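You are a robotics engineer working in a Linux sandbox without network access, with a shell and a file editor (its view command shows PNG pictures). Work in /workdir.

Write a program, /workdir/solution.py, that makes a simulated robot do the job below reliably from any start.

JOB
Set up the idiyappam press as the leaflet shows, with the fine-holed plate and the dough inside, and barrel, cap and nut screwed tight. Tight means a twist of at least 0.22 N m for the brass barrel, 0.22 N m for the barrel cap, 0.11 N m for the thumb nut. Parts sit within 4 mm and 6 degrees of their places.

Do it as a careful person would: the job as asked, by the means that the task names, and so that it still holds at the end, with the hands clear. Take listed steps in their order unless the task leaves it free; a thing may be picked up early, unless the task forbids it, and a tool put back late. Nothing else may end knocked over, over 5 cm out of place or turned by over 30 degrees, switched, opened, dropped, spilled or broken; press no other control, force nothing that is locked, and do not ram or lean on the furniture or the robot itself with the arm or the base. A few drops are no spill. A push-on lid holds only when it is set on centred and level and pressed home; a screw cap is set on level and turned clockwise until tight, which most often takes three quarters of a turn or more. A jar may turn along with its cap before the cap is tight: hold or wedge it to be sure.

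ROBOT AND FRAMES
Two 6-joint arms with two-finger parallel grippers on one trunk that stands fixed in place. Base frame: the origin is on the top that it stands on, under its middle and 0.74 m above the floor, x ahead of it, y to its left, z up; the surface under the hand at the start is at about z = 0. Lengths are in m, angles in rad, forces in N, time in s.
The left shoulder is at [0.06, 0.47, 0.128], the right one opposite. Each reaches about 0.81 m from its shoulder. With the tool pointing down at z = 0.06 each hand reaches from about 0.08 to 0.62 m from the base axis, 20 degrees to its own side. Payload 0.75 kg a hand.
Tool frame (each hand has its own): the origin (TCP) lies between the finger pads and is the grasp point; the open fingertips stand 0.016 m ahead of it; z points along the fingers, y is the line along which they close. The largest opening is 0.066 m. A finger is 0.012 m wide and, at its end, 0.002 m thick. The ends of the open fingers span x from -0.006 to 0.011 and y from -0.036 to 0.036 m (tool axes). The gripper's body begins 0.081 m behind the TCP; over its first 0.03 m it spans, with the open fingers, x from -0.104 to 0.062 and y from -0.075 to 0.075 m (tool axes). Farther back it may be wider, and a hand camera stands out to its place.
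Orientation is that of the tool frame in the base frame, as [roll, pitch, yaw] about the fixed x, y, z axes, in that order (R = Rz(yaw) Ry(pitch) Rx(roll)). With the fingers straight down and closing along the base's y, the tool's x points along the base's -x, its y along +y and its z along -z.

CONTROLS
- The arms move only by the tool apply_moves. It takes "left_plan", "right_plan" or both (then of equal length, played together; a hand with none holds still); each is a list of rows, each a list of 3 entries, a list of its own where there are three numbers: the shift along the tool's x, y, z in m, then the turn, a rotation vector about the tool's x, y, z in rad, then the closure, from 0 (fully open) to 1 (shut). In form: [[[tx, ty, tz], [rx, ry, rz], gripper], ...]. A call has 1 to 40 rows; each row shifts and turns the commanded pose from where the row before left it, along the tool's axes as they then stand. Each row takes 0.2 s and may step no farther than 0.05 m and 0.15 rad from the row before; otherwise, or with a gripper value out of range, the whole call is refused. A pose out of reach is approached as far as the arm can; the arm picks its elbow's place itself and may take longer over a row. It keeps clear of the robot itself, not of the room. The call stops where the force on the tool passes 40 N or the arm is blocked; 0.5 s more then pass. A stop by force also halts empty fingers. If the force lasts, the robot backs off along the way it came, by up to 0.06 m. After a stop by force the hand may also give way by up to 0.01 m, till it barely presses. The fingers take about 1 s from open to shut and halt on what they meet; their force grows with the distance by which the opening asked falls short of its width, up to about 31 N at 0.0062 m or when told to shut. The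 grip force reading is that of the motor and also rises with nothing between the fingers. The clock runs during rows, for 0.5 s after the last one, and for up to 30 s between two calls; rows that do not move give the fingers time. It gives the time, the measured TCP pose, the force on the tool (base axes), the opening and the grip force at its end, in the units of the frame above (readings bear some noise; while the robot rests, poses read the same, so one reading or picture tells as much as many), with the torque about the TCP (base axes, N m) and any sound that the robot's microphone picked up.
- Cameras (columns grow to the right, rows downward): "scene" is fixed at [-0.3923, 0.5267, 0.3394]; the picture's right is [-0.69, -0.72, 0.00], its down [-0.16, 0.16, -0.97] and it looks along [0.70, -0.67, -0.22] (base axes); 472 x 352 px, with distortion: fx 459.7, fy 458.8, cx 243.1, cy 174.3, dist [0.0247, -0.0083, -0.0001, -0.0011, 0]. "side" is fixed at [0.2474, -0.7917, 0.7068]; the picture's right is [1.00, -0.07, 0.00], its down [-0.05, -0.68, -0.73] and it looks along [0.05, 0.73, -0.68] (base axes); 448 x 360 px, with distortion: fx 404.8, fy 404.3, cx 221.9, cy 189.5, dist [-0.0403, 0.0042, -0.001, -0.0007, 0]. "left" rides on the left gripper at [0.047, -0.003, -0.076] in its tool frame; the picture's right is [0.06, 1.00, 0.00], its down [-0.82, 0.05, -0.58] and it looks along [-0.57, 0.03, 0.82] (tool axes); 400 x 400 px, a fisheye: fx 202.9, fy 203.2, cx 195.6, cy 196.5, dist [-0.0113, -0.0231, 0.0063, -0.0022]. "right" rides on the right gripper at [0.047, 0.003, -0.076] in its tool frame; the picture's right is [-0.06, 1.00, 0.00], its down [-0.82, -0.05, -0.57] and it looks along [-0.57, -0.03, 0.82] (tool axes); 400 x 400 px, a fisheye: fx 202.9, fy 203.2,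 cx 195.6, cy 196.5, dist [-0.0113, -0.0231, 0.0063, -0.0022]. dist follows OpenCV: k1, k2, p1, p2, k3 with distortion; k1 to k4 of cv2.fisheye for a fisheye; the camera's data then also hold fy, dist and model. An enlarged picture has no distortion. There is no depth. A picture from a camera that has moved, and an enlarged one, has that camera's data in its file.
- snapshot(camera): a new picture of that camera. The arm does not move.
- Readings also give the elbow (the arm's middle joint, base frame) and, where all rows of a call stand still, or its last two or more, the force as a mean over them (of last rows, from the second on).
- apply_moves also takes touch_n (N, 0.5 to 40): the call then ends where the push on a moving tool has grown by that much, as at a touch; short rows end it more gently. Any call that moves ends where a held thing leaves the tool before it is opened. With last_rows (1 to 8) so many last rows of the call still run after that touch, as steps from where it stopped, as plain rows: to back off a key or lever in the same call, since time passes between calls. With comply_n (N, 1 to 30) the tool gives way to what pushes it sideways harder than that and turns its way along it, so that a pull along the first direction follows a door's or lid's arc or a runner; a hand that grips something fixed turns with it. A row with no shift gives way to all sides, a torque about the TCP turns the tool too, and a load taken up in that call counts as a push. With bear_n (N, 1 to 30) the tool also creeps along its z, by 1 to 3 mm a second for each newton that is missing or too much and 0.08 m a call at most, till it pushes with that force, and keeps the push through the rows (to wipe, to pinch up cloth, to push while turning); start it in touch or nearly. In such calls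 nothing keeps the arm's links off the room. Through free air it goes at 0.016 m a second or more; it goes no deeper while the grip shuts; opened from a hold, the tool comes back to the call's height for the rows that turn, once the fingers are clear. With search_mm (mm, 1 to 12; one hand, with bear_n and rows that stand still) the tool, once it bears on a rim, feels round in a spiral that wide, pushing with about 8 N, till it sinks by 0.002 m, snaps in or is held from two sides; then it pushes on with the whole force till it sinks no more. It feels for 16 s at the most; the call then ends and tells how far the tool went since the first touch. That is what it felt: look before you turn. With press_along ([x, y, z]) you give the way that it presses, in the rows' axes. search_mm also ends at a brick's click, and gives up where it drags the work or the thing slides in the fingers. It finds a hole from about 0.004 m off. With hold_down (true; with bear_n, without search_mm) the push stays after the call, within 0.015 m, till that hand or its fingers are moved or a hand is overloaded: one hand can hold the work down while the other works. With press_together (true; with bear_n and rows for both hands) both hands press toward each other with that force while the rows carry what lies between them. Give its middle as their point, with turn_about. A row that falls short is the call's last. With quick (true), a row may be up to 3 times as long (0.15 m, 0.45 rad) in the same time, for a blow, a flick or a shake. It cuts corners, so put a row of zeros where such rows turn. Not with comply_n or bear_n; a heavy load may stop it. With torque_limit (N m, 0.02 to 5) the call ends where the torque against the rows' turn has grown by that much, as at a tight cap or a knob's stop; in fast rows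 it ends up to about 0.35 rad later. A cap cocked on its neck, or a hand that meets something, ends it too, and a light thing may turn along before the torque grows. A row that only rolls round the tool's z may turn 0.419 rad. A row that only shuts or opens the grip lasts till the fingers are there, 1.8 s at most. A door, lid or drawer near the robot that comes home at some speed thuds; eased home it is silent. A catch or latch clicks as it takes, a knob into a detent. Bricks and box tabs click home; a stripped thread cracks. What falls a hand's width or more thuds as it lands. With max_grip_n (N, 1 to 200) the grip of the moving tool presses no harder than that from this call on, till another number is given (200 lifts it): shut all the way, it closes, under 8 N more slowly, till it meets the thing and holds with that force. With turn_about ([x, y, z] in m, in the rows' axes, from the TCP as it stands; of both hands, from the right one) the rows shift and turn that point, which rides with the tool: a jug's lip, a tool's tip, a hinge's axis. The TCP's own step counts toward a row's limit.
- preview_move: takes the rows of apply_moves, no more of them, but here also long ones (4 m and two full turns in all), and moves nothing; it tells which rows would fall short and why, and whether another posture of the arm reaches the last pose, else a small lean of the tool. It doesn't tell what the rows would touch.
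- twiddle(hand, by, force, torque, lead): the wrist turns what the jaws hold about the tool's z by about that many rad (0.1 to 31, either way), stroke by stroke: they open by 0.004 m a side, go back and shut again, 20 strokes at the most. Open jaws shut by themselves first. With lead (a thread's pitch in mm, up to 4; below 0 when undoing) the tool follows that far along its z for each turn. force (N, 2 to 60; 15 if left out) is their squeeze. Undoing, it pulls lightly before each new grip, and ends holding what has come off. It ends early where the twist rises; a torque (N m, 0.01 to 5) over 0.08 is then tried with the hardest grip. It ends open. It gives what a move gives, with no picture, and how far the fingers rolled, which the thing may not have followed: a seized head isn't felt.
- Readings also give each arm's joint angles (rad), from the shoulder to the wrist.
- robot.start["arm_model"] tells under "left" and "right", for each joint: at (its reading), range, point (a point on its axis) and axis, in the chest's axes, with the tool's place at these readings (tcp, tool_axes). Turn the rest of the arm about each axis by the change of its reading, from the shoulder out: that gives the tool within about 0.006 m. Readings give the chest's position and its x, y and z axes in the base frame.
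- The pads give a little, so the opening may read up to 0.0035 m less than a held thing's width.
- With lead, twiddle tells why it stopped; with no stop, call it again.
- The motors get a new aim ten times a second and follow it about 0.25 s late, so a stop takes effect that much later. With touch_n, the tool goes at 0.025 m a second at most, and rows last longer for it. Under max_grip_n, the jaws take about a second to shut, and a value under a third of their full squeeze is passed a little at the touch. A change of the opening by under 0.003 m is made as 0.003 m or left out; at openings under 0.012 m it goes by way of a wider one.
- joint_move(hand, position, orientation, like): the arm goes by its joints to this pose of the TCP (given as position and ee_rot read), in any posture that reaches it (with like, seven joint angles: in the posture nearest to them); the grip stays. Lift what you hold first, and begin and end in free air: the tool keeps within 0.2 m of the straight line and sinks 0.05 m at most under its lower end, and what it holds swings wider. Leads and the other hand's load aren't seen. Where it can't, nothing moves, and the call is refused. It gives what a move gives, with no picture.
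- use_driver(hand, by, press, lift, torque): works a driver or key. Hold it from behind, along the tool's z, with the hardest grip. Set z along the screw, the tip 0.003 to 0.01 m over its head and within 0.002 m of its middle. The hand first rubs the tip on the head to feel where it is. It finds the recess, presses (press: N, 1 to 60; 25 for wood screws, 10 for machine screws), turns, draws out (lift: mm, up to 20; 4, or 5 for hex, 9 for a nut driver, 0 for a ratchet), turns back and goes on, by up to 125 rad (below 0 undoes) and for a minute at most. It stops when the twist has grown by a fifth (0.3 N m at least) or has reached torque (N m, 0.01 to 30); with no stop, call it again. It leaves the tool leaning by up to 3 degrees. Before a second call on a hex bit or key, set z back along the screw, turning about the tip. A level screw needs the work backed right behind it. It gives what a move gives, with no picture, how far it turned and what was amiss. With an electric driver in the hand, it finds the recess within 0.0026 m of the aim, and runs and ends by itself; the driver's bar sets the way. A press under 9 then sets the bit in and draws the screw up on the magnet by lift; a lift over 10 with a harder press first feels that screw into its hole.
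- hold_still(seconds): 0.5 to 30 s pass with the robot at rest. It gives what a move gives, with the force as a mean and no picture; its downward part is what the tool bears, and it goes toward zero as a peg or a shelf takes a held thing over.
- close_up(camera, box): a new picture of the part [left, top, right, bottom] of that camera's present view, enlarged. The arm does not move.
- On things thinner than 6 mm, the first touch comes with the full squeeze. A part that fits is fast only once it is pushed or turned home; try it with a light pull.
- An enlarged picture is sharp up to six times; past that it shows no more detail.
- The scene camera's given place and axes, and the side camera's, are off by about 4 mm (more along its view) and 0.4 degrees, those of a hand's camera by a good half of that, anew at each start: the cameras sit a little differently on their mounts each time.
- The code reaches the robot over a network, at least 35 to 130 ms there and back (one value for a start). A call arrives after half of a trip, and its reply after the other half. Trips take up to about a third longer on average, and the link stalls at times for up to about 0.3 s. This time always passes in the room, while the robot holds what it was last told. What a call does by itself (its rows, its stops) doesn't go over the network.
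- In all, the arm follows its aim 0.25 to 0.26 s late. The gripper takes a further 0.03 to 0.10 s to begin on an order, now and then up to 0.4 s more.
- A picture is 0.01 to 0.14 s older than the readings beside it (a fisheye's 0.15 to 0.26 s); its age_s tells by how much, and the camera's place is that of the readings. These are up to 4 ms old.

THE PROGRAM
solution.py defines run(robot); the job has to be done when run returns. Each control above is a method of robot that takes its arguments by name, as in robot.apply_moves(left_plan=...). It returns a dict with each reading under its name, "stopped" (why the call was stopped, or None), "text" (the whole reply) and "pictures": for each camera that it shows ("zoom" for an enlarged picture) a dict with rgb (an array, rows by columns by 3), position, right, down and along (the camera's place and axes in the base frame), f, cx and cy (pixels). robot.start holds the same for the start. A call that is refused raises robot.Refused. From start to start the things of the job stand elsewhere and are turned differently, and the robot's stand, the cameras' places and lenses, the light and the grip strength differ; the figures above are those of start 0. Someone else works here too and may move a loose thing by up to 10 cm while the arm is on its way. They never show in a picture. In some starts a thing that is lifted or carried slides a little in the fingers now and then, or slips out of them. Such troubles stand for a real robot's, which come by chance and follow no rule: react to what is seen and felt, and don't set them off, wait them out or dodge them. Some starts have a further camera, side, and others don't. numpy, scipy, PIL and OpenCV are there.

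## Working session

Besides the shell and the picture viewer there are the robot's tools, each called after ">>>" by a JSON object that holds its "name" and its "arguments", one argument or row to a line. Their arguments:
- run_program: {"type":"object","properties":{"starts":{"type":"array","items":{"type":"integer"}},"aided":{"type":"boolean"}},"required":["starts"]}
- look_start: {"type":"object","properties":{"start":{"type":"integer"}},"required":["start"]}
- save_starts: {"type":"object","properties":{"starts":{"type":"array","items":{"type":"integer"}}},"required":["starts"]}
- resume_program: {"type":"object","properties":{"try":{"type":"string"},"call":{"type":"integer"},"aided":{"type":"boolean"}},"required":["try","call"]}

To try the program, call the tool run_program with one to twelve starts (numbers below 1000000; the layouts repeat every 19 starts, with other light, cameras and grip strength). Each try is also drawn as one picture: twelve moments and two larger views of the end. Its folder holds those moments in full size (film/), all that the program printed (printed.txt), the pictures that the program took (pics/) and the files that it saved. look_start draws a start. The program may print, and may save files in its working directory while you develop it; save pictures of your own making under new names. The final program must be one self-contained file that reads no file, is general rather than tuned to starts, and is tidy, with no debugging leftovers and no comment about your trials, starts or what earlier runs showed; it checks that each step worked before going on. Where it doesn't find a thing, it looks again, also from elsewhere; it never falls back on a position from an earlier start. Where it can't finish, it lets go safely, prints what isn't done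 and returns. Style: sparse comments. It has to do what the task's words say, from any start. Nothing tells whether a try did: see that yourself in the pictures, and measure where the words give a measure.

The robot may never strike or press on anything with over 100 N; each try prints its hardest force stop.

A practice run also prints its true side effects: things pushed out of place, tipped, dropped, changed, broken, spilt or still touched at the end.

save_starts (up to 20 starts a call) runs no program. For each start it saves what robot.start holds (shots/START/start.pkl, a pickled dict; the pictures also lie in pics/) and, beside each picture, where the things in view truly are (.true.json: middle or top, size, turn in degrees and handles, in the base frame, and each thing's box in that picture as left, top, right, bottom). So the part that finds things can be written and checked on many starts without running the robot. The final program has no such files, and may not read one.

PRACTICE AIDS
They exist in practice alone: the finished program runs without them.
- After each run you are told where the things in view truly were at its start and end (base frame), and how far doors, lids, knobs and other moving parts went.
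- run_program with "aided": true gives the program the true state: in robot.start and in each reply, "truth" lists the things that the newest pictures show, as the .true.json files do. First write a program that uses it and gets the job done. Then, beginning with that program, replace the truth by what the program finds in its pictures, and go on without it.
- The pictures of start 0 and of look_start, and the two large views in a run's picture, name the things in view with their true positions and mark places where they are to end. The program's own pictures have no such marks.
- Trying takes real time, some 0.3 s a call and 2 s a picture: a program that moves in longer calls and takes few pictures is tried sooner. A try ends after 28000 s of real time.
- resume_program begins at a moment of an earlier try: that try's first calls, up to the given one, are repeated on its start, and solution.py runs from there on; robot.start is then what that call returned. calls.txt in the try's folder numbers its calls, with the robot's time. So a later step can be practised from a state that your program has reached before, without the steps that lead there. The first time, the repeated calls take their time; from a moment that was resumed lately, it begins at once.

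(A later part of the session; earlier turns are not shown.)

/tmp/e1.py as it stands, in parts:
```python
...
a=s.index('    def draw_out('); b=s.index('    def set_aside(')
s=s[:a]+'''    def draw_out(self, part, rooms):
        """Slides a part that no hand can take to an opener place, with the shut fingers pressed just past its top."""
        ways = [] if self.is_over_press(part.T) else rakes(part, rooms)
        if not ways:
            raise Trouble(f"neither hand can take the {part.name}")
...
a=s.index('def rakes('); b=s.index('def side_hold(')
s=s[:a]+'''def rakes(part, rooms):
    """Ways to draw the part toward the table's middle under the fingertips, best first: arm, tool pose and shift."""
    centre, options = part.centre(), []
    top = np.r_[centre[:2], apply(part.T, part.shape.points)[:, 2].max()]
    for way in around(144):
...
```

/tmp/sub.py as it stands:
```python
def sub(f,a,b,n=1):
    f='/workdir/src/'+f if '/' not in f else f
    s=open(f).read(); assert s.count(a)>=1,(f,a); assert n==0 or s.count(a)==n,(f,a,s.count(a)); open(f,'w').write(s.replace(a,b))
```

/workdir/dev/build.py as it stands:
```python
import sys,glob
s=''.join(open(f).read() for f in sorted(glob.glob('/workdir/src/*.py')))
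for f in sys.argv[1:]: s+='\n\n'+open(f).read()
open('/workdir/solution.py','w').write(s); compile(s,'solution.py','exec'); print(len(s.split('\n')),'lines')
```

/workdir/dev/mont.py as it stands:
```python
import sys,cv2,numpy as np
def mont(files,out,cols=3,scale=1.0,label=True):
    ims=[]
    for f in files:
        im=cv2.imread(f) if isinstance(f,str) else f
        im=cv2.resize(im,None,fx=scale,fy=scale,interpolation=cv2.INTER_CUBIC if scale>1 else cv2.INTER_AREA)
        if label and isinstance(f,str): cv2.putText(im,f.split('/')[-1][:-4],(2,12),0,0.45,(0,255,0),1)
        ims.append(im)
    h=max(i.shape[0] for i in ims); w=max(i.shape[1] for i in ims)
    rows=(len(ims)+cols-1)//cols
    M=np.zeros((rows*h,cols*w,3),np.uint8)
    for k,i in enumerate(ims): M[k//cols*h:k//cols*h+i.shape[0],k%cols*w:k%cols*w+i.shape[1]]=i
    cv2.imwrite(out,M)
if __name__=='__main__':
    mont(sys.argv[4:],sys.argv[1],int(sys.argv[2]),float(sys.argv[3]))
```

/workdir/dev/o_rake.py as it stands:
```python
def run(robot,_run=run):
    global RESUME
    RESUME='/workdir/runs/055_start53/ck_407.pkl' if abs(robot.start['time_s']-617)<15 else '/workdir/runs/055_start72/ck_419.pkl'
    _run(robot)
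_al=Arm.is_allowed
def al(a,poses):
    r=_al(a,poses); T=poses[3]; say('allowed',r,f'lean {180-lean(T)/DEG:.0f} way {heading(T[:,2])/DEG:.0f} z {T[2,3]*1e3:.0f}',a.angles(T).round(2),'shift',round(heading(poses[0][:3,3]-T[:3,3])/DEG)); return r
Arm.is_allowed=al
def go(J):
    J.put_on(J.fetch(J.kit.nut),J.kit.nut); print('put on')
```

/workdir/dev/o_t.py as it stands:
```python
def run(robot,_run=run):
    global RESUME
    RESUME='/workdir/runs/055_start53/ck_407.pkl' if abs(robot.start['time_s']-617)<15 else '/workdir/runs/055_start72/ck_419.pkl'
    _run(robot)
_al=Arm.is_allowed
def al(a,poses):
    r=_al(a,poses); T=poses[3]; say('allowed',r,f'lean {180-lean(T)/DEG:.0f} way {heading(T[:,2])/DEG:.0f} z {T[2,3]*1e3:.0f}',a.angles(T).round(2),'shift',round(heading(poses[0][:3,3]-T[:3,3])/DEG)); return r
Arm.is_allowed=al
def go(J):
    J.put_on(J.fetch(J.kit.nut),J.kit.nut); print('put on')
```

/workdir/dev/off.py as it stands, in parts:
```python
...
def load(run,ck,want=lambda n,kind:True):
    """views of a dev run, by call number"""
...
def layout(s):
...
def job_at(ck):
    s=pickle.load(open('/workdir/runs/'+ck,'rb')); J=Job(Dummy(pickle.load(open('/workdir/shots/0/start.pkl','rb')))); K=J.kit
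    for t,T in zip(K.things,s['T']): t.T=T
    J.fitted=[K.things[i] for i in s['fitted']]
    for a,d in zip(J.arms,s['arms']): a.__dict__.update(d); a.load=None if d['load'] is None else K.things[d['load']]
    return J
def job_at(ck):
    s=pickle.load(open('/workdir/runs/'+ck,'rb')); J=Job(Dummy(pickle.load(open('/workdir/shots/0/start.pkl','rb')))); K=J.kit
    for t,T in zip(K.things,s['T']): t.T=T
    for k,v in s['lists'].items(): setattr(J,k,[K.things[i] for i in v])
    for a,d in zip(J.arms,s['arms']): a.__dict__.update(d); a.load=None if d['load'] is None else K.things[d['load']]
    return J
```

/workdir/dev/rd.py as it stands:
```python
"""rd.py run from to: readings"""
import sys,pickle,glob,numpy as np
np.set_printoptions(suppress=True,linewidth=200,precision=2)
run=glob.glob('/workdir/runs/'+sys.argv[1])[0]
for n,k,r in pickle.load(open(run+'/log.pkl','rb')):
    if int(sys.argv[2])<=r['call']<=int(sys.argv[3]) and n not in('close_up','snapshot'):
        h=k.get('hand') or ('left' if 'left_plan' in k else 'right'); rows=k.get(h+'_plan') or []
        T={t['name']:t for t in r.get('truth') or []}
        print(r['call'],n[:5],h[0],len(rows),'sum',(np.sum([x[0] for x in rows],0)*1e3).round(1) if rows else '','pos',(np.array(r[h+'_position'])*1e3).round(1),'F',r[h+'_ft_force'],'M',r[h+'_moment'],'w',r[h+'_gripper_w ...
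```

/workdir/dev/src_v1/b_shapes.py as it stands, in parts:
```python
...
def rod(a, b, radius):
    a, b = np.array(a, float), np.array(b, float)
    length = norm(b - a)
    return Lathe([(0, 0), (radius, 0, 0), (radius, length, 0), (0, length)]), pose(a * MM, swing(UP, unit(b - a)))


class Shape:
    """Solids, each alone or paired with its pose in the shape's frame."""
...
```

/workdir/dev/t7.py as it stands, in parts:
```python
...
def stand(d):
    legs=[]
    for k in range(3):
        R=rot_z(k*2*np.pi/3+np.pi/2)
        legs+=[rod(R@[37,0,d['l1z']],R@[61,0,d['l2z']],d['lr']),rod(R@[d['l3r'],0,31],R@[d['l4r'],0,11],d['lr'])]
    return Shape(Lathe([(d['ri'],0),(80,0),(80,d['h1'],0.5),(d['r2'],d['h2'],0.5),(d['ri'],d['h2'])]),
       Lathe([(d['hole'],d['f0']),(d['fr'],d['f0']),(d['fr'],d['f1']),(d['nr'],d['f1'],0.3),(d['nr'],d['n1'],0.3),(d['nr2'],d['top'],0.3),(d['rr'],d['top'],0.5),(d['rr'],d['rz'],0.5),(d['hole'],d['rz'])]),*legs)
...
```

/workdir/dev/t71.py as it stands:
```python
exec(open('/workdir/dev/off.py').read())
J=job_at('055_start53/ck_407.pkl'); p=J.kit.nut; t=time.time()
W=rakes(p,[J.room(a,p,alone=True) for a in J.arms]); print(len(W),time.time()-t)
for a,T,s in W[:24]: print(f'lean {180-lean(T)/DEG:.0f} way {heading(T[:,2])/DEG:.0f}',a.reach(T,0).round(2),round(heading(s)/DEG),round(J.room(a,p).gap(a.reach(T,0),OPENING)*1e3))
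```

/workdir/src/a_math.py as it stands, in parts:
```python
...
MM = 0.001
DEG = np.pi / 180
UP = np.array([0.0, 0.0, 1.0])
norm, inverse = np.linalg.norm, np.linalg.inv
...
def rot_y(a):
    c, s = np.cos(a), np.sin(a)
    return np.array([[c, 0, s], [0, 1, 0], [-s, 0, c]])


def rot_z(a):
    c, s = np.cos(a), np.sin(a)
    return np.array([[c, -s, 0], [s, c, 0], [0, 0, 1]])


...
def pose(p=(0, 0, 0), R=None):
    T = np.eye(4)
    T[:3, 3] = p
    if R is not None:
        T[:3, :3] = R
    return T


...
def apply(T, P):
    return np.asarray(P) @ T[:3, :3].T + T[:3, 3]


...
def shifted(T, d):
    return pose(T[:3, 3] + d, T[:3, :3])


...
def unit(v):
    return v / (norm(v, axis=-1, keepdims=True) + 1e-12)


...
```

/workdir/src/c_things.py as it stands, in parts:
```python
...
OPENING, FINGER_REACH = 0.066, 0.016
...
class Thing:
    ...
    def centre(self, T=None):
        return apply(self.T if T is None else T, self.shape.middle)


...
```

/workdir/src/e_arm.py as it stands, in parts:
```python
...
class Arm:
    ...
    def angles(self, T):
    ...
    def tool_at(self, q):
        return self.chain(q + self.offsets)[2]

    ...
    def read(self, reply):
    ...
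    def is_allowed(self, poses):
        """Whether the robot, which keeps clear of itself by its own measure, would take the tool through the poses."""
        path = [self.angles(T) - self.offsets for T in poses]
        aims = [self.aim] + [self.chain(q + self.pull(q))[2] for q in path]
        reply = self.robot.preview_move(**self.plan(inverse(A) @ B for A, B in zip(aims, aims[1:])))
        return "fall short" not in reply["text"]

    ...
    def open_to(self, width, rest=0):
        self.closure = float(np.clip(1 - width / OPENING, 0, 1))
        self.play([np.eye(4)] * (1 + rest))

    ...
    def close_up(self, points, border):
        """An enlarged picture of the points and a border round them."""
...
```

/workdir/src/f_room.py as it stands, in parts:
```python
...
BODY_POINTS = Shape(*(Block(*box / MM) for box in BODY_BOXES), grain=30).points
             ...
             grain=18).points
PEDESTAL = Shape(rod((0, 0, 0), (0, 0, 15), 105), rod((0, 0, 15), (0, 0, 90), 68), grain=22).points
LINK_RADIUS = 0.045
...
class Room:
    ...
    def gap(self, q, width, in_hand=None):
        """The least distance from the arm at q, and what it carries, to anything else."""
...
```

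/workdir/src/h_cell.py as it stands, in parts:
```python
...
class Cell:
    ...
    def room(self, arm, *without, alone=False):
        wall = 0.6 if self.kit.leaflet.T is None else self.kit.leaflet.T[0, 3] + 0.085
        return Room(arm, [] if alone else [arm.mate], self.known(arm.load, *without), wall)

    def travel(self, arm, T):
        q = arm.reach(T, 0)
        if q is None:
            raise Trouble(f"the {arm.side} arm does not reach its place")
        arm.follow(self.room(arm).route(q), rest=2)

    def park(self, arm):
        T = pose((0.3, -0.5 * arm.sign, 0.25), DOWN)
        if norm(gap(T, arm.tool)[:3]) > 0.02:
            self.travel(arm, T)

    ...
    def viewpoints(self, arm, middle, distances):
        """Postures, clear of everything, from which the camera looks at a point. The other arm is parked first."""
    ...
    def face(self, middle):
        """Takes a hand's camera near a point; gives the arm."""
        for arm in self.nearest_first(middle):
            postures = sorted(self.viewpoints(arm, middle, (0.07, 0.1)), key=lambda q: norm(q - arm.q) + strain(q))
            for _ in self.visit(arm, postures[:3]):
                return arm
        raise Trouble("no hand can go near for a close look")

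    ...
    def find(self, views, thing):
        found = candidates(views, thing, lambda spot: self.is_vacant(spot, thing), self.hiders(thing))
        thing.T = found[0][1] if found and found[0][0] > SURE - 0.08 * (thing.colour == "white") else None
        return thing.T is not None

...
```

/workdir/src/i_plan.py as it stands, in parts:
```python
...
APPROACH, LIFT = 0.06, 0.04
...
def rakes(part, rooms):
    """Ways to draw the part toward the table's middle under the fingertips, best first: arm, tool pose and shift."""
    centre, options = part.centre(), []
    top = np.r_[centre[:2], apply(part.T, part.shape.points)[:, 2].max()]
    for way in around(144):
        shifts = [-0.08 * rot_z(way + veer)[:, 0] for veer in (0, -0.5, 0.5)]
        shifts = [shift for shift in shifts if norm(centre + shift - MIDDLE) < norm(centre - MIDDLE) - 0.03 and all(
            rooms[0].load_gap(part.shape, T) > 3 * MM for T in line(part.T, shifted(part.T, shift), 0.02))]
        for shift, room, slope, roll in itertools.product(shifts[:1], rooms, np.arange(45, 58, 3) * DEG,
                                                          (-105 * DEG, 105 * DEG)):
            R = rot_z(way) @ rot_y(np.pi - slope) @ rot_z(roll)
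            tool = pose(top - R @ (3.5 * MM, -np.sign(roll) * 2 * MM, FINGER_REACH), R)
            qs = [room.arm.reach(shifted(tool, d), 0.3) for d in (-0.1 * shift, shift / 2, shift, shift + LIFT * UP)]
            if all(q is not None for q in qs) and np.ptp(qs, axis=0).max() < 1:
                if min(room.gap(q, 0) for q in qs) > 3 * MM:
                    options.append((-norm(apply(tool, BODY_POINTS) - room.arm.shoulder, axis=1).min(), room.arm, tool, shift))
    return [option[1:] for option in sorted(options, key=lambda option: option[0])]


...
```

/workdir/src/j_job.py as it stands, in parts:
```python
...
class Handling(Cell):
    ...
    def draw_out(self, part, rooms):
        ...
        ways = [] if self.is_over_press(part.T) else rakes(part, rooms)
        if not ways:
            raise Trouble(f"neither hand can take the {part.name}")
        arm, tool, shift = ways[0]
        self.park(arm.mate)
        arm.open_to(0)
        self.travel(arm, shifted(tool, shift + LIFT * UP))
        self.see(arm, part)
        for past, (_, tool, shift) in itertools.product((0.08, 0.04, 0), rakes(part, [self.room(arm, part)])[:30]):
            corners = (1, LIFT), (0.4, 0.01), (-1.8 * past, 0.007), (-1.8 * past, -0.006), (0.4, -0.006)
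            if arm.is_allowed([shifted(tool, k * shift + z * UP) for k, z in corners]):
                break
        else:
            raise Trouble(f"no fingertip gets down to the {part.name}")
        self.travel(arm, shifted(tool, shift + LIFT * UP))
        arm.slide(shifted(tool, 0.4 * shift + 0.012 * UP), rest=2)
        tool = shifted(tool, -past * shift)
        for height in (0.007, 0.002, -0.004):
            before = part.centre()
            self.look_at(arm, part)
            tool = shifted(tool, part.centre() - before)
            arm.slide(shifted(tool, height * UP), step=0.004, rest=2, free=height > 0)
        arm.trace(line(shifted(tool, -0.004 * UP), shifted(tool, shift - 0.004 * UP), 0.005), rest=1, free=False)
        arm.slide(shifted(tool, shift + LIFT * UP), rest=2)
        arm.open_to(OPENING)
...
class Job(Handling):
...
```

```bash
cd /workdir && cut -c1-250 runs/063_start53/log.txt | tail -n +71; python3 dev/rd.py 063_start53 472 510 'thumb nut' | cut -c1-220; python3 - <<'EOF'
import pickle,re
L=pickle.load(open('/workdir/runs/063_start53/log.pkl','rb'))
for n,kk,r in L:
    if n=='preview_move' and r['call'] in (411,412,413,415,441,442,445,450): print(r['call'],r['text'][:300])
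EOF
```

```text
 488  691   allowed True lean 54 way -138 z 23 [ 1.3   0.18  2.52  0.46  1.33 -1.08] shift 42
 491  696   fit nut q0.74 d [ 0.6 -0.1  0.6 -0.4 -0.3 -0.4] at [   7.5 -351.2    0.8] L0.9 err [ 3.8 -0.1 -0. ]
 493  699   fit nut q0.70 d [ 0.2  0.2  0.1  0.2  0.2 -0.1] at [   7.7 -351.     0.8] L0.6 err [4.  0.1 0. ]
 495  701   fit nut q0.72 d [0.2 0.1 0.3 0.1 0.  0.2] at [   7.9 -351.     1.1] L0.6 err [4.2 0.1 0.3]
 501  715  hop nut right tilt 15 None
 501  715  pick right nut [ 6 -1 19]L165
 504  719   fit nut q0.72 d [ 0.4 -0.7  1.2 -0.  -0.   0. ] at [  62.7 -301.9    1.2] L0.0 err [3.1 0.1 0.4]
 506  721   fit nut q0.71 d [ 0.2 -0.2 -0.1 -0.  -0.1  0. ] at [  63.  -302.1    1.1] L0.1 err [ 3.4 -0.1  0.3]
 507  722   !! right hand out of reach, approached as far as the arm can: row 2 (row 2: the arm would meet the robot's body; short by 0.003 m and 0.0 rad) | right joints allow a turn about the tool's z of: [0.524, 0.0]
 507  722   x the right arm was stopped on its way
472 apply r 3 sum [0.5 2.7 3. ] pos [  69.6 -301.    68.6] F [1.1, 1.9, 0.4] M [-0.14, 0.05, 0.04] w 0.0 g 22.5 None ([-0.005, -0.356, 0.01], 56.0, 0)
473 apply r 6 sum [-0.3  7.6 53.4] pos [  32.5 -330.5   43.5] F [1.6, 1.7, -0.3] M [-0.13, 0.08, 0.08] w 0.0 g 23.1 None ([-0.005, -0.356, 0.01], 56.0, 0)
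475 apply r 11 sum [ 3.1 14.2 29.6] pos [   7.1 -352.7   36. ] F [1.3, 3.8, -2.5] M [-0.1, 0.05, 0.08] w 0.0 g 22.2 None ([-0.005, -0.356, 0.01], 56.0, 0)
477 apply r 4 sum [ 0.2 -5.3  4.4] pos [   7.8 -353.3   30.3] F [0.5, 2.1, 1.5] M [-0.09, 0.06, 0.06] w 0.0 g 22.6 None ([-0.005, -0.356, 0.01], 56.0, 0)
479 apply r 4 sum [-1.6 -4.1  4. ] pos [   5.3 -353.5   28.9] F [0.6, 2.1, 18.1] M [-0.19, 0.22, 0.05] w 0.0 g 22.4 None ([-0.005, -0.356, 0.01], 56.0, 0)
480 apply r 18 sum [ -9.1 -47.1 -68.6] pos [  68.1 -301.7   25. ] F [-1.5, -3.9, 1.6] M [0.08, -0.08, -0.07] w 0.0 g 22.5 None ([0.004, -0.351, 0.01], 53.0, 0)
481 apply r 5 sum [  8.5  36.1 -29. ] pos [  68.9 -301.7   68.5] F [-0.1, -0.5, -3.3] M [0.09, -0.04, -0.08] w 0.0 g 22.9 None ([0.004, -0.351, 0.01], 53.0, 0)
482 apply r 1 sum [0. 0. 0.] pos [  69.7 -301.7   69.5] F [-0.8, 0.4, -3.7] M [0.08, -0.07, 0.0] w 0.0661 g 0.0 None ([0.004, -0.351, 0.01], 53.0, 0)
483 apply r 14 sum [ 14.5 -41.3 -22.1] pos [ 120.5 -318.9   64.2] F [2.7, 3.5, -1.4] M [-0.06, 0.07, 0.08] w 0.0661 g 0.1 None ([0.004, -0.351, 0.01], 53.0, 0)
485 apply r 1 sum [0. 0. 0.] pos [ 120.1 -319.5   63.8] F [3.0, 4.0, -1.6] M [-0.02, 0.1, 0.08] w 0.0 g 22.3 None ([0.004, -0.351, 0.01], 53.0, 0)
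486 apply r 15 sum [-21.3  40.5  20. ] pos [  76.1 -292.1   67.7] F [-1.8, -2.5, 0.3] M [0.14, -0.06, -0.07] w 0.0 g 22.4 None ([0.004, -0.351, 0.01], 53.0, 0)
411 right hand would fall short: row 3, 4 (row 3: the arm would meet the robot's body; short by 0.014 m and 0.0 rad; another posture of the arm reaches the last pose)
412 right hand would fall short: row 3, 4 (row 3: the arm would meet the robot's body; short by 0.015 m and 0.0 rad; another posture of the arm reaches the last pose)
413 right hand would fall short: row 3, 4 (row 3: the arm would meet the robot's body; short by 0.023 m and 0.0 rad; another posture of the arm reaches the last pose)
415 right hand would fall short: row 3, 4 (row 3: the arm would meet the robot's body; short by 0.015 m and 0.0 rad; another posture of the arm reaches the last pose)
441 right hand would fall short: row 3, 4 (row 3: the arm would meet the robot's body; short by 0.007 m and 0.0 rad; another posture of the arm reaches the last pose)
442 right hand would fall short: row 3, 4 (row 3: the arm would meet the robot's body; short by 0.008 m and 0.0 rad; another posture of the arm reaches the last pose)
445 right hand would fall short: row 3, 4 (row 3: the arm would meet the robot's body; short by 0.008 m and 0.0 rad; another posture of the arm reaches the last pose)
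450 right hand would fall short: row 3, 4 (row 3: the arm would meet the robot's body; short by 0.01 m and 0.0 rad; another posture of the arm reaches the last pose)Traceback (most recent call last):
  File "/workdir/dev/rd.py", line 9, in <module>
    print(r['call'],n[:5],h[0],len(rows),'sum',(np.sum([x[0] for x in rows],0)*1e3).round(1) if rows else '','pos',(np.array(r[h+'_position'])*1e3).round(1),'F',r[h+'_ft_force'],'M',r[h+'_moment'],'w',r[h+'_gripper_width'],'g',r[h+'_grip_force'],r['stopped'] and r['stopped'][:30],*[(T[x]['centre'],T[x]['yaw'],T[x].get('tilt')) for x in sys.argv[4:] if x in T])
                                                                                                                             ~^^^^^^^^^^^^^^^
KeyError: 'right_position'
```

```bash
cd /workdir && cat dev/off.py; cat > dev/t72.py <<'EOF'
exec(open('/workdir/dev/off.py').read())
import glob
J=job_at('055_start53/ck_407.pkl')
rows=[]
for f in sorted(glob.glob('/workdir/runs/0[3-6]*/log.pkl')):
    try: L=pickle.load(open(f,'rb'))
    except Exception: continue
    for n,k,r in L:
        if n=='apply_moves' and "robot's body" in r['text']:
            s='left' if 'left hand out' in r['text'] else 'right'; a=J.arms[s=='right']
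            R=Rotation.from_euler("xyz",r[s+"_ee_rot"]).as_matrix(); T=pose(r[s+'_position'],R); q=a.angles(T)
            H=apply(T,BODY_POINTS); d=norm((H-a.shoulder)[:,:2],axis=1); i=d.argmin()
            print(f.split('/')[-2],r['call'],s,q.round(2),(T[:3,3]*1e3).round(),'w',r[s+'_gripper_width'],'nearest to axis',round(d[i]*1e3),(BODY_POINTS[i]*1e3).round(),'z',round(H[i,2]*1e3))
EOF
python3 dev/t72.py
```

```text
import sys,glob,pickle,json,time; sys.path.insert(0,'/workdir/dev')
for _f in sorted(glob.glob('/workdir/src/*.py')): exec(compile(open(_f).read(),_f,'exec'))
from mont import mont
np.set_printoptions(suppress=True,linewidth=200,precision=2)
SURVEYS=['010_start19']+sorted(f.split('/')[-1] for f in glob.glob('/workdir/runs/011_*'))
def pic(run,p): return dict(p,rgb=cv2.imread(f'/workdir/runs/{run}/pics/'+p['file'])[:,:,::-1].copy())
class Fake:
    def __init__(s,run):
        s.log=pickle.load(open(f'/workdir/runs/{run}/log.pkl','rb')); s.start=dict(s.log[0][2]); s.start['pictures']={c:pic(run,p) for c,p in s.start['pictures'].items()}
def survey(run):
    rb=Fake(run); A={h:Arm(rb,h) for h in('left','right')}; rec,truth=pickle.load(open(f'/workdir/runs/{run}/rec.pkl','rb')); V={}
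    for h,kind,q,w,p in rec:
        a=A[h]; a.q=q; a.width=w; V.setdefault(kind,[]).append(View(pic(run,list(p.values())[0]),a))
    return rb,A,V,truth
def true_pose(t):
    T=pose(t['centre'],rot_z(t['yaw']*DEG)@rot_y((t.get('tilt') or 0)*DEG)); return T@pose((0,0,-t['size'][2]/2))
def draw(v,items,k=2,mask=True):
    im=v.rgb[:,:,::-1].copy()
    if mask:
        e=cv2.morphologyEx(v.free.astype(np.uint8),cv2.MORPH_GRADIENT,np.ones((2,2),np.uint8))>0; im[e]=(0,200,0)
    im=cv2.resize(im,None,fx=k,fy=k,interpolation=cv2.INTER_CUBIC)
    for shape,T in items:
        X=v.visible_edges(shape,T,[])[0]
        for u in v.project(apply(T,X)):
            u=np.round((u+0.5)*k-0.5).astype(int); im[u[1],u[0]]=(255,0,255); im[u[1],u[0]+1]=(255,255,0)
    return im
class Dummy:
    def __init__(s,start): s.start=start
def load(run,ck,want=lambda n,kind:True):
    """views of a dev run, by call number"""
    s=pickle.load(open('/workdir/runs/'+ck,'rb')); log=pickle.load(open(f'/workdir/runs/{run}/log.pkl','rb')); A={}
    for d in s['arms']:
        a=Arm.__new__(Arm); a.__dict__.update(d); a.load=None; A[d['side']]=a
    V={}
    for n,k,r in log:
        for h,a in A.items():
            if h+'_position' in r: a.read(r)
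        if n in('close_up','snapshot') and want(r['call'],n): V[r['call']]=View(pic(run,list(r['pictures'].values())[0]),A[k['camera']])
    K=Kit()
    for t,T in zip(K.things,s['T']): t.T=T
    return V,K,A,log
NM={'stand':'press stand','plate rest':'plate rest','barrel':'brass barrel','cap':'barrel cap','plunger':'brass plunger','nut':'thumb nut','handle':'cross handle','dough':'dough roll','fine-holed plate':'fine-holed plate','leaflet':'leaflet','saucer':'steel saucer'}
def layout(s):
    T={}
    for f in glob.glob(f'/workdir/shots/{s}/pics/*.true.json'):
        for t in json.load(open(f))['things']: T[t['name']]=t
    if s==10: T=pickle.load(open('/workdir/runs/011_start29/rec.pkl','rb'))[1]
    J=Job(Dummy(pickle.load(open(f'/workdir/shots/{s}/start.pkl','rb')))); K=J.kit
    for t in K.things:
        if t.name in NM: t.T=true_pose(T[NM[t.name]])
    for t,n in zip(K.spares,('slotted plate','star plate')): t.T=true_pose(T[n])
    for a in J.arms: a.q=a.reach(pose((0.3,-0.5*a.sign,0.25),DOWN)); a.tool=a.tool_at(a.q)
    return J
def note(*a): pass
def topview(J,extra=(),k=600):
    im=np.full((int(0.85*k),int(1.2*k),3),255,np.uint8); px=lambda p:(int((0.6-p[1])*k),int((0.75-p[0])*k))
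    for t in J.known():
        for p in apply(t.T,t.shape.points): cv2.circle(im,px(p),1,(0,140,200) if t.colour=='brass' else (90,90,90),-1)
    for a in J.arms:
        cv2.circle(im,px(a.shoulder),5,(0,0,0),-1); cv2.circle(im,px(a.shoulder),int(0.5*k),(200,200,200),1)
    for p,c in extra: cv2.circle(im,px(p),3,c,-1)
    return im
def job_at(ck):
    s=pickle.load(open('/workdir/runs/'+ck,'rb')); J=Job(Dummy(pickle.load(open('/workdir/shots/0/start.pkl','rb')))); K=J.kit
    for t,T in zip(K.things,s['T']): t.T=T
    J.fitted=[K.things[i] for i in s['fitted']]
    for a,d in zip(J.arms,s['arms']): a.__dict__.update(d); a.load=None if d['load'] is None else K.things[d['load']]
    return J
def job_at(ck):
    s=pickle.load(open('/workdir/runs/'+ck,'rb')); J=Job(Dummy(pickle.load(open('/workdir/shots/0/start.pkl','rb')))); K=J.kit
    for t,T in zip(K.things,s['T']): t.T=T
    for k,v in s['lists'].items(): setattr(J,k,[K.things[i] for i in v])
    for a,d in zip(J.arms,s['arms']): a.__dict__.update(d); a.load=None if d['load'] is None else K.things[d['load']]
    return J
055_start53 413 right [ 1.21 -0.04  2.61  0.53  1.49 -1.24] [  -8. -365.   72.] w 0.0661 nearest to axis 64 [ 72.  25. -60.] z 124
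055_start53 454 right [ 1.17  0.05  2.59  0.51  1.45 -1.3 ] [   3. -358.   58.] w 0.0661 nearest to axis 72 [ 72.  25. -60.] z 110
055_start53 490 right [ 1.27  0.03  2.57  0.48  1.48 -1.29] [  -4. -365.   64.] w 0.0661 nearest to axis 75 [ 72.  25. -60.] z 117
055_start53 526 right [ 1.27  0.04  2.56  0.48  1.48 -1.29] [  -3. -363.   63.] w 0.0661 nearest to axis 77 [ 72.  25. -60.] z 115
055_start53 558 right [ 1.26 -0.03  2.55  0.47  1.55 -1.26] [  -1. -362.   79.] w 0.0661 nearest to axis 77 [ 72.  25. -60.] z 132
055_start72 427 right [ 1.21  0.02  2.62  0.54  1.43 -1.29] [  -9. -363.   57.] w 0.0656 nearest to axis 66 [ 72.  25. -60.] z 109
055_start72 461 right [ 1.21 -0.04  2.62  0.54  1.48 -1.24] [  -9. -365.   70.] w 0.066 nearest to axis 64 [ 72.  25. -60.] z 123
055_start72 494 right [ 1.16  0.05  2.59  0.51  1.45 -1.3 ] [   2. -358.   58.] w 0.0656 nearest to axis 72 [ 72.  25. -60.] z 110
055_start72 534 right [ 1.26 -0.03  2.55  0.47  1.54 -1.26] [  -0. -362.   78.] w 0.066 nearest to axis 77 [ 72.  25. -60.] z 130
055_start72 564 right [ 1.26  0.03  2.55  0.47  1.49 -1.29] [  -1. -361.   64.] w 0.066 nearest to axis 79 [ 72.  25. -60.] z 117
063_start53 507 right [ 1.21 -0.31  2.7   0.31  0.88  1.05] [  71. -311.   21.] w 0.0501 nearest to axis 81 [ 13. -80. -77.] z 100
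```

```bash
cd /workdir && cat > /tmp/e1.py <<'EOF'
exec(open('/tmp/sub.py').read())
sub('f_room.py','''PEDESTAL = Shape(rod((0, 0, 0), (0, 0, 15), 105), rod((0, 0, 15), (0, 0, 90), 68), grain=22).points''',
'''PEDESTAL = Shape(rod((0, 0, 0), (0, 0, 15), 105), rod((0, 0, 15), (0, 0, 160), 82), grain=22).points''')
sub('i_plan.py','''            if all(q is not None for q in qs) and np.ptp(qs, axis=0).max() < 1:
                if min(room.gap(q, 0) for q in qs) > 3 * MM:
                    options.append((-norm(apply(tool, BODY_POINTS) - room.arm.shoulder, axis=1).min(), room.arm, tool, shift))
    return [option[1:] for option in sorted(options, key=lambda option: option[0])]
''','''            if all(q is not None for q in qs) and np.ptp(qs, axis=0).max() < 1:
                options.append((min(room.gap(q, 0) for q in qs), room.arm, tool, shift))
    return [option[1:] for option in sorted(options, key=lambda option: -option[0]) if option[0] > 3 * MM]
''')
EOF
python3 /tmp/e1.py; sed -i 's/,OPENING)\*1e3/,0)*1e3/' dev/t71.py; python3 dev/t71.py
```

```text
12 1.298154592514038
lean 51 way -138 [1.29 0.12 2.54 0.4  1.34 1.54] 42 10
lean 51 way -140 [ 1.29  0.12  2.53  0.44  1.33 -1.06] 40 10
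lean 51 way -140 [1.27 0.11 2.55 0.42 1.33 1.54] 40 10
lean 51 way -143 [ 1.27  0.11  2.55  0.45  1.32 -1.06] 37 10
lean 48 way -140 [1.28 0.06 2.57 0.41 1.31 1.57] 40 8
lean 54 way -147 [ 1.2   0.14  2.56  0.49  1.33 -1.08] 32 3
lean 54 way -140 [ 1.28  0.17  2.52  0.44  1.36 -1.09] 40 3
lean 54 way -145 [ 1.22  0.15  2.55  0.47  1.34 -1.08] 35 3
lean 54 way -138 [1.28 0.17 2.52 0.41 1.37 1.51] 42 3
lean 54 way -140 [1.25 0.16 2.53 0.42 1.36 1.52] 40 3
lean 54 way -143 [ 1.25  0.16  2.53  0.46  1.35 -1.08] 37 3
lean 54 way -143 [1.22 0.15 2.55 0.44 1.35 1.52] 37 3
```

```bash
cd /workdir && cat dev/kin.py; python3 dev/build.py dev/o_dev.py dev/o_t.py
```

```text
"""kinematic dry run of the whole job on the saved layouts"""
import sys; sys.path.insert(0,'/workdir/dev')
exec(open('/workdir/dev/off.py').read())
OUT=[]; MING={}
def setq(a,q):
    a.q=np.array(q); a.tool=a.tool_at(a.q)
    if a.load: a.load.T=a.tool@a.in_hand
def follow(a,path,rest=0,free=True):
    J.t+=0.2*len(path)+0.7; J.n+=1
    for q in path: setq(a,q)
def play(a,steps,**k):
    J.t+=0.2*len(steps)+0.7; J.n+=1
    T=a.tool
    for S in steps: T=T@S
    q=a.angles(T)
    if abs(q[5])>3: raise Trouble('roll limit')
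    setq(a,q); return False
def roll(a,angle,step,pitch=0.0,push=0.0,**k):
    J.t+=0.2*abs(angle)/step+0.7; J.n+=1
    if 'torque_limit' in k and J.left<0: angle=0.2
    q=a.q.copy(); q[5]+=a.sign*angle
    if abs(q[5])>2.98: raise Trouble('roll limit')
    setq(a,q)
    if 'torque_limit' in k:
        J.left-=angle*pitch/2/np.pi
        if J.left<0: a.reply={'stopped':'torque'}; return True
    return False
def open_to(a,w,rest=0): a.width=min(w,OPENING)
Arm.follow,Arm.play,Arm.roll,Arm.open_to=follow,play,roll,open_to
Arm.relax=lambda a:None
def close_on(J,arm,part): arm.width=part.width
Job.is_on_stem=lambda J,a:True; Arm.learn=lambda *a:None; Job.close_on=close_on; Job.look_at=lambda J,*a:True; Job.look_in_hand=lambda J,a:True
_t=Job.tighten
def tighten(J,part): J.left=part.rise; _t(J,part)
Job.tighten=tighten
_n=next_hop
def next_hop(part,*a,**k):
    r=_n(part,*a,**k)
    if r is None: OUT.append('RAKE'); return r
    arm,G,stop=r; OUT.append(f'{arm.side[0]}{round(np.arccos(np.clip(-G[2,2],-1,1))/DEG)}'+('' if stop is None else f'>({stop[0][0,3]:.2f},{stop[0][1,3]:.2f},{lean(stop[0])/DEG:.0f})')); return r
_s=Job.screw_against
def screw_against(J,arm,limit,held,guide,way,G):
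    T=pose(guide.T[:3,3],rot_z(way))@G; h=arm.mate
    OUT.append(f'[{held.name[:4]} {way/DEG:.0f} cam{T[2,0]:+.0f} sl{-T[2,2]:.2f} st{strain(h.reach(T,0)):.1f}]'); return _s(J,arm,limit,held,guide,way,G)
Job.screw_against=screw_against; Job.look_round=lambda J,*a:True
_r=Arm.roll
def roll2(a,angle,step,*x,**k):
    if step==0.08: J.kit.handle.T=J.kit.handle.T@spin(-angle); OUT.append(f'turn{angle/DEG:.0f}')
    return _r(a,angle,step,*x,**k)
Arm.roll=roll2
_h=Job.hover
def hover(J,arm,part):
    R,look=_h(J,arm,part); seat=J.seat(part); mouth=0.025*circle(1,0.3)+np.r_[seat[:2,3],J.top()]
    OUT.append(f'v{arm.sight(arm.reach(look,0),mouth):.1f}'); return R,look
Job.hover=hover
for s in map(int,sys.argv[1:]):
    J=layout(s); J.t=J.n=0; OUT.clear(); t0=time.time(); S=J.kit.stand.T
    for a in J.arms: a.width=OPENING
    try:
        for p in J.kit.parts:
            OUT.append(p.name[:4]+':'); J.mount(p)
        OUT.append('handle %.0f'%(wrap(heading(J.kit.handle.T[:,0])-heading(J.kit.stand.T[:,0]),np.pi/3)/DEG))
    except Trouble as e: OUT.append('TROUBLE '+str(e))
    print(s,f'moved {apart(S,J.kit.stand.T)*1e3:.0f} t{J.t:.0f} n{J.n} cpu{time.time()-t0:.0f}',' '.join(OUT),flush=True)
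2138 lines
```

>>> {"name": "resume_program", "arguments": {
  "try": "055_start53",
  "call": 407,
  "aided": true
}}

```text
start 53: the program ran to its end; ended at 676 s after 30 calls; force stops 0; side effects: none; picture: runs/064_start53/film.png
truly, at the start (base frame, m): press stand middle [0.186, -0.031, 0.036], turned 105.0 degrees; fine-holed plate middle [0.292, 0.232, 0.026], turned -105.0 degrees; dough roll middle [0.102, 0.309, 0.027], turned -110.0 degrees; brass plunger middle [0.185, -0.215, 0.053], turned 27.0 degrees; cross handle middle [0.258, -0.302, 0.008], turned 99.0 degrees; brass barrel middle [0.124, 0.122, 0.029], turned -6.0 degrees; barrel cap middle [0.08, -0.259, 0.012], turned -73.0 degrees; thumb nut middle [-0.005, -0.356, 0.01], turned 56.0 degrees; steel canister middle [0.54, 0.57, 0.068], turned -76.0 degrees; star plate middle [0.313, 0.309, 0.026], turned -105.0 degrees; leaflet middle [0.495, -0.085, 0.133], turned -92.0 degrees; plate rest middle [0.292, 0.232, 0.011], turned -105.0 degrees; slotted plate middle [0.272, 0.154, 0.026], turned -75.0 degrees; steel saucer middle [0.102, 0.309, 0.006], turned -110.0 degrees
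truly, at the end (base frame, m): press stand middle [0.186, -0.031, 0.036], turned 105.0 degrees; brass plunger middle [0.187, -0.03, 0.173], turned 59.0 degrees; cross handle middle [0.186, -0.03, 0.207], turned 150.0 degrees; brass barrel middle [0.186, -0.031, 0.1], turned -135.0 degrees; barrel cap middle [0.186, -0.031, 0.14], turned -43.0 degrees; thumb nut middle [-0.001, -0.354, 0.01], turned 54.0 degrees; star plate middle [0.313, 0.309, 0.026], turned -105.0 degrees; steel canister middle [0.54, 0.57, 0.068], turned -76.0 degrees; plate rest middle [0.292, 0.232, 0.011], turned -105.0 degrees; steel saucer middle [0.102, 0.309, 0.006], turned -110.0 degrees; slotted plate middle [0.272, 0.154, 0.026], turned -75.0 degrees
Traceback (most recent call last):
  File "solution.py", line 2118, in run
    go(JOB)
    ~~^^^^^
  File "solution.py", line 2137, in go
    J.put_on(J.fetch(J.kit.nut),J.kit.nut); print('put on')
             ~~~~~~~^^^^^^^^^^^
  File "solution.py", line 1700, in fetch
    self.draw_out(part, rooms)
    ~~~~~~~~~~~~~^^^^^^^^^^^^^
  File "solution.py", line 2075, in f
    try: r=g(*a,**k)
           ~^^^^^^^^
  File "solution.py", line 1589, in draw_out
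    if not self.find([self.face(midway).close_up(midway[None], 0.06 + part.shape.radius)], part):
                      ~~~~~~~~~^^^^^^^^
  File "solution.py", line 1204, in face
    raise Trouble("no hand can go near for a close look")
<run_path>.Trouble: no hand can go near for a close look
```

```bash
cd /workdir && grep -v "allowed False" runs/064_start53/log.txt | cut -c1-170 | head -70
```

```text
 407  618  hop none
 407  618  draw_out nut (.,.)
 411  646   fit nut q0.66 d [-1.6 -4.1  0.5 -0.3 -0.3  0.1] at [  -2.8 -356.3    0.5] L0.4 err [ 2.6 -0.3 -0.3]
 425  646   allowed True lean 54 way -140 z 23 [ 1.28  0.18  2.53  0.48  1.32 -1.07] shift 40
 428  657   fit nut q0.71 d [ 0.5  0.3  0.1 -0.3 -0.2 -0.2] at [  -2.3 -356.     0.6] L0.7 err [ 3.1  0.1 -0.2]
 430  660   fit nut q0.66 d [-0.1 -0.5 -0.6 -0.6 -0.1 -1.7] at [  -2.4 -356.6    0. ] L1.3 err [ 3.  -0.4 -0.8]
 432  662   fit nut q0.68 d [-0.3 -0.1 -0.1 -0.5 -0.1 -0.9] at [  -2.6 -356.6   -0.1] L1.8 err [ 2.7 -0.4 -0.9]
 437  676   x no hand can go near for a close look
```

```bash
cd /workdir && cat > dev/o_t.py <<'EOF'
def run(robot,_run=run):
    global RESUME
    RESUME='/workdir/runs/055_start53/ck_407.pkl'
    _run(robot)
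def go(J):
    part=J.kit.nut; arm=J.arms[1]; J.park(arm.mate); part.T=pose((-0.0024,-0.3563,0.0004))
    room=J.room(arm,part); top=np.r_[part.centre()[:2],0.019]
    arm.open_to(OPENING); J.travel(arm,shifted(rakes(part,[room])[0][1],[0.064,0.048,0.07]))
    out=[]
    for opening,way,slope,roll in((0.066,-143,63,120),(0.066,-139,66,105),(0.066,-136,70,90),(0.04,-141,60,105),(0,-141,54,105)):
        arm.open_to(opening)
        R=rot_z(way*DEG)@rot_y(np.pi-slope*DEG)@rot_z(roll*DEG); tool=pose(top-R@(3.5*MM,-np.sign(roll)*(opening/2+2*MM),FINGER_REACH),R)
        for z in(0.006,-0.005):
            rows=[]
            for dy in(6,3,0,-3,-6,-9):
                rows.append(f'{dy:3d} '+''.join('#' if arm.is_allowed([shifted(tool,[0.064,0.048,0.04]),shifted(tool,np.array([dx*MM,dy*MM,z]))]) else '.' for dx in(-16,-12,-8,-4,0,4)))
            out.append([f'{opening} {way} {slope} {z*1e3:.0f}'[-16:]]+rows)
    open('map.txt','w').write('\n'.join(' | '.join(o[i].ljust(16) for o in out) for i in range(7)))
EOF
python3 dev/build.py dev/o_dev.py dev/o_t.py
```

```text
2146 lines
```

>>> {"name": "resume_program", "arguments": {
  "try": "055_start53",
  "call": 407
}}

```text
start 53: the program ran to its end; ended at 668 s after 368 calls; force stops 0; side effects: none; picture: runs/065_start53/film.png
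truly, at the start (base frame, m): press stand middle [0.186, -0.031, 0.036], turned 105.0 degrees; fine-holed plate middle [0.292, 0.232, 0.026], turned -105.0 degrees; dough roll middle [0.102, 0.309, 0.027], turned -110.0 degrees; brass plunger middle [0.185, -0.215, 0.053], turned 27.0 degrees; cross handle middle [0.258, -0.302, 0.008], turned 99.0 degrees; brass barrel middle [0.124, 0.122, 0.029], turned -6.0 degrees; barrel cap middle [0.08, -0.259, 0.012], turned -73.0 degrees; thumb nut middle [-0.005, -0.356, 0.01], turned 56.0 degrees; steel canister middle [0.54, 0.57, 0.068], turned -76.0 degrees; star plate middle [0.313, 0.309, 0.026], turned -105.0 degrees; leaflet middle [0.495, -0.085, 0.133], turned -92.0 degrees; plate rest middle [0.292, 0.232, 0.011], turned -105.0 degrees; slotted plate middle [0.272, 0.154, 0.026], turned -75.0 degrees; steel saucer middle [0.102, 0.309, 0.006], turned -110.0 degrees
truly, at the end (base frame, m): press stand middle [0.186, -0.031, 0.036], turned 105.0 degrees; brass plunger middle [0.187, -0.03, 0.173], turned 59.0 degrees; cross handle middle [0.186, -0.03, 0.207], turned 150.0 degrees; brass barrel middle [0.186, -0.031, 0.1], turned -135.0 degrees; barrel cap middle [0.186, -0.031, 0.14], turned -43.0 degrees; thumb nut middle [-0.005, -0.356, 0.01], turned 56.0 degrees; star plate middle [0.313, 0.309, 0.026], turned -105.0 degrees; steel canister middle [0.54, 0.57, 0.068], turned -76.0 degrees; plate rest middle [0.292, 0.232, 0.011], turned -105.0 degrees; steel saucer middle [0.102, 0.309, 0.006], turned -110.0 degrees; slotted plate middle [0.272, 0.154, 0.026], turned -75.0 degrees
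```

```bash
cd /workdir && cat runs/065_start53/map.txt
```

```text
0.066 -143 63 6  | 0.066 -143 63 -5 | 0.066 -139 66 6  | 0.066 -139 66 -5 | 0.066 -136 70 6  | 0.066 -136 70 -5 | 0.04 -141 60 6   | 0.04 -141 60 -5  | 0 -141 54 6      | 0 -141 54 -5    
  6 .#####       |   6 .#####       |   6 .#####       |   6 .#####       |   6 ######       |   6 .###..       |   6 ######       |   6 ######       |   6 ######       |   6 ######      
  3 .#####       |   3 .#####       |   3 .#####       |   3 .#####       |   3 ######       |   3 ###...       |   3 ######       |   3 ######       |   3 ######       |   3 ######      
  0 .#####       |   0 .#####       |   0 .#####       |   0 .#####       |   0 #####.       |   0 ##....       |   0 #####.       |   0 ######       |   0 ####..       |   0 #####.      
 -3 ##....       |  -3 .#####       |  -3 ####..       |  -3 ######       |  -3 ####..       |  -3 ##....       |  -3 ###...       |  -3 ######       |  -3 ###...       |  -3 .##...      
 -6 ......       |  -6 .##...       |  -6 ##....       |  -6 ######       |  -6 ##....       |  -6 #.....       |  -6 ##....       |  -6 ####..       |  -6 #.....       |  -6 ......      
 -9 ......       |  -9 ......       |  -9 #.....       |  -9 ######       |  -9 ##....       |  -9 #.....       |  -9 ......       |  -9 ......       |  -9 ......       |  -9 ......      
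```

```bash
cd /workdir && cat > /tmp/e1.py <<'EOF'
exec(open('/tmp/sub.py').read())
sub('j_job.py','''        for past, (_, tool, shift) in itertools.product((0.08, 0.04, 0), rakes(part, [self.room(arm, part)])[:30]):
            corners = (1, LIFT), (0.4, 0.01), (-1.8 * past, 0.007), (-1.8 * past, -0.006), (0.4, -0.006)
            if arm.is_allowed([shifted(tool, k * shift + z * UP) for k, z in corners]):
                break
''','''        ways = rakes(part, [self.room(arm, part)])[:12]
        for veer, (_, tool, shift) in itertools.product((0, -0.4, 0.4, -0.8, 0.8), ways):
            past = -0.007 * rot_z(veer) @ unit(shift)
            corners = (shift, LIFT), (0.4 * shift, 0.01), (1.5 * past, 0.007), (1.5 * past, -0.006), (shift, -0.006)
            if arm.is_allowed([shifted(tool, d + z * UP) for d, z in corners]):
                break
''')
sub('j_job.py','shifted(tool, -past * shift)','shifted(tool, past)')
sub('j_job.py','''        arm.open_to(OPENING)
        midway = part.centre() + shift / 2
        if not self.find([self.face(midway).close_up(midway[None], 0.06 + part.shape.radius)], part):
''','''        if not self.find([arm.close_up(part.centre() + np.outer([0, 1], shift), 2 * part.shape.radius)], part):
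''')
EOF
python3 /tmp/e1.py; cp dev/o_rake.py dev/o_t.py; python3 dev/build.py dev/o_dev.py dev/o_t.py
cat > dev/t73.py <<'EOF'
exec(open('/workdir/dev/off.py').read())
Job.park=lambda J,a:None
for s in range(19):
    J=layout(s); out=[]
    for a in J.arms: a.width=OPENING
    for t in (J.kit.plate,*J.kit.spares):
        out.append([len(J.viewpoints(a,t.centre(),(0.07,0.1))) for a in J.arms])
    out.append([len([q for q in J.viewpoints(a,J.kit.stand.centre(),(0.17,0.22)) if a.tool_at(q)[2,3]>0.16]) for a in J.arms])
    print(s,out,flush=True)
EOF
OMP_NUM_THREADS=1 python3 dev/t73.py
```

```text
2138 lines
0 [[175, 7], [173, 40], [191, 0], [54, 158]]
1 [[171, 0], [172, 0], [184, 0], [152, 39]]
2 [[176, 13], [168, 46], [194, 0], [48, 158]]
3 [[171, 0], [173, 7], [156, 0], [87, 83]]
4 [[173, 0], [178, 7], [183, 0], [131, 72]]
5 [[153, 0], [147, 19], [187, 0], [88, 81]]
6 [[166, 27], [154, 78], [185, 4], [47, 147]]
7 [[173, 2], [170, 31], [184, 0], [50, 95]]
8 [[176, 0], [174, 6], [189, 0], [110, 93]]
9 [[170, 0], [173, 7], [191, 0], [95, 56]]
10 [[156, 11], [148, 47], [181, 1], [39, 145]]
11 [[143, 0], [134, 19], [176, 0], [104, 65]]
12 [[171, 26], [164, 76], [188, 5], [40, 157]]
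13 [[171, 0], [155, 10], [190, 0], [68, 142]]
14 [[177, 0], [173, 8], [176, 0], [113, 90]]
15 [[168, 3], [155, 22], [183, 0], [70, 98]]
16 [[176, 2], [156, 15], [192, 0], [58, 138]]
17 [[179, 0], [173, 0], [189, 0], [146, 54]]
18 [[172, 0], [171, 1], [188, 0], [66, 97]]
```

>>> {"name": "resume_program", "arguments": {
  "try": "055_start53",
  "call": 407,
  "aided": true
}}

```text
start 53: the program ran to its end; ended at 704 s after 54 calls; force stops 0; side effects: none; picture: runs/066_start53/film.png
truly, at the start (base frame, m): press stand middle [0.186, -0.031, 0.036], turned 105.0 degrees; fine-holed plate middle [0.292, 0.232, 0.026], turned -105.0 degrees; dough roll middle [0.102, 0.309, 0.027], turned -110.0 degrees; brass plunger middle [0.185, -0.215, 0.053], turned 27.0 degrees; cross handle middle [0.258, -0.302, 0.008], turned 99.0 degrees; brass barrel middle [0.124, 0.122, 0.029], turned -6.0 degrees; barrel cap middle [0.08, -0.259, 0.012], turned -73.0 degrees; thumb nut middle [-0.005, -0.356, 0.01], turned 56.0 degrees; steel canister middle [0.54, 0.57, 0.068], turned -76.0 degrees; star plate middle [0.313, 0.309, 0.026], turned -105.0 degrees; leaflet middle [0.495, -0.085, 0.133], turned -92.0 degrees; plate rest middle [0.292, 0.232, 0.011], turned -105.0 degrees; slotted plate middle [0.272, 0.154, 0.026], turned -75.0 degrees; steel saucer middle [0.102, 0.309, 0.006], turned -110.0 degrees
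truly, at the end (base frame, m): press stand middle [0.186, -0.031, 0.036], turned 105.0 degrees; brass plunger middle [0.186, -0.031, 0.17], turned 59.0 degrees; cross handle middle [0.186, -0.03, 0.204], turned 150.0 degrees; brass barrel middle [0.186, -0.031, 0.1], turned -135.0 degrees; barrel cap middle [0.186, -0.031, 0.14], turned -43.0 degrees; thumb nut middle [0.186, -0.031, 0.227], turned -39.0 degrees; star plate middle [0.313, 0.309, 0.026], turned -105.0 degrees; steel canister middle [0.54, 0.57, 0.068], turned -76.0 degrees; slotted plate middle [0.272, 0.154, 0.026], turned -75.0 degrees; leaflet middle [0.495, -0.085, 0.133], turned -92.0 degrees; plate rest middle [0.292, 0.232, 0.011], turned -105.0 degrees; steel saucer middle [0.102, 0.309, 0.006], turned -110.0 degrees
put on
```

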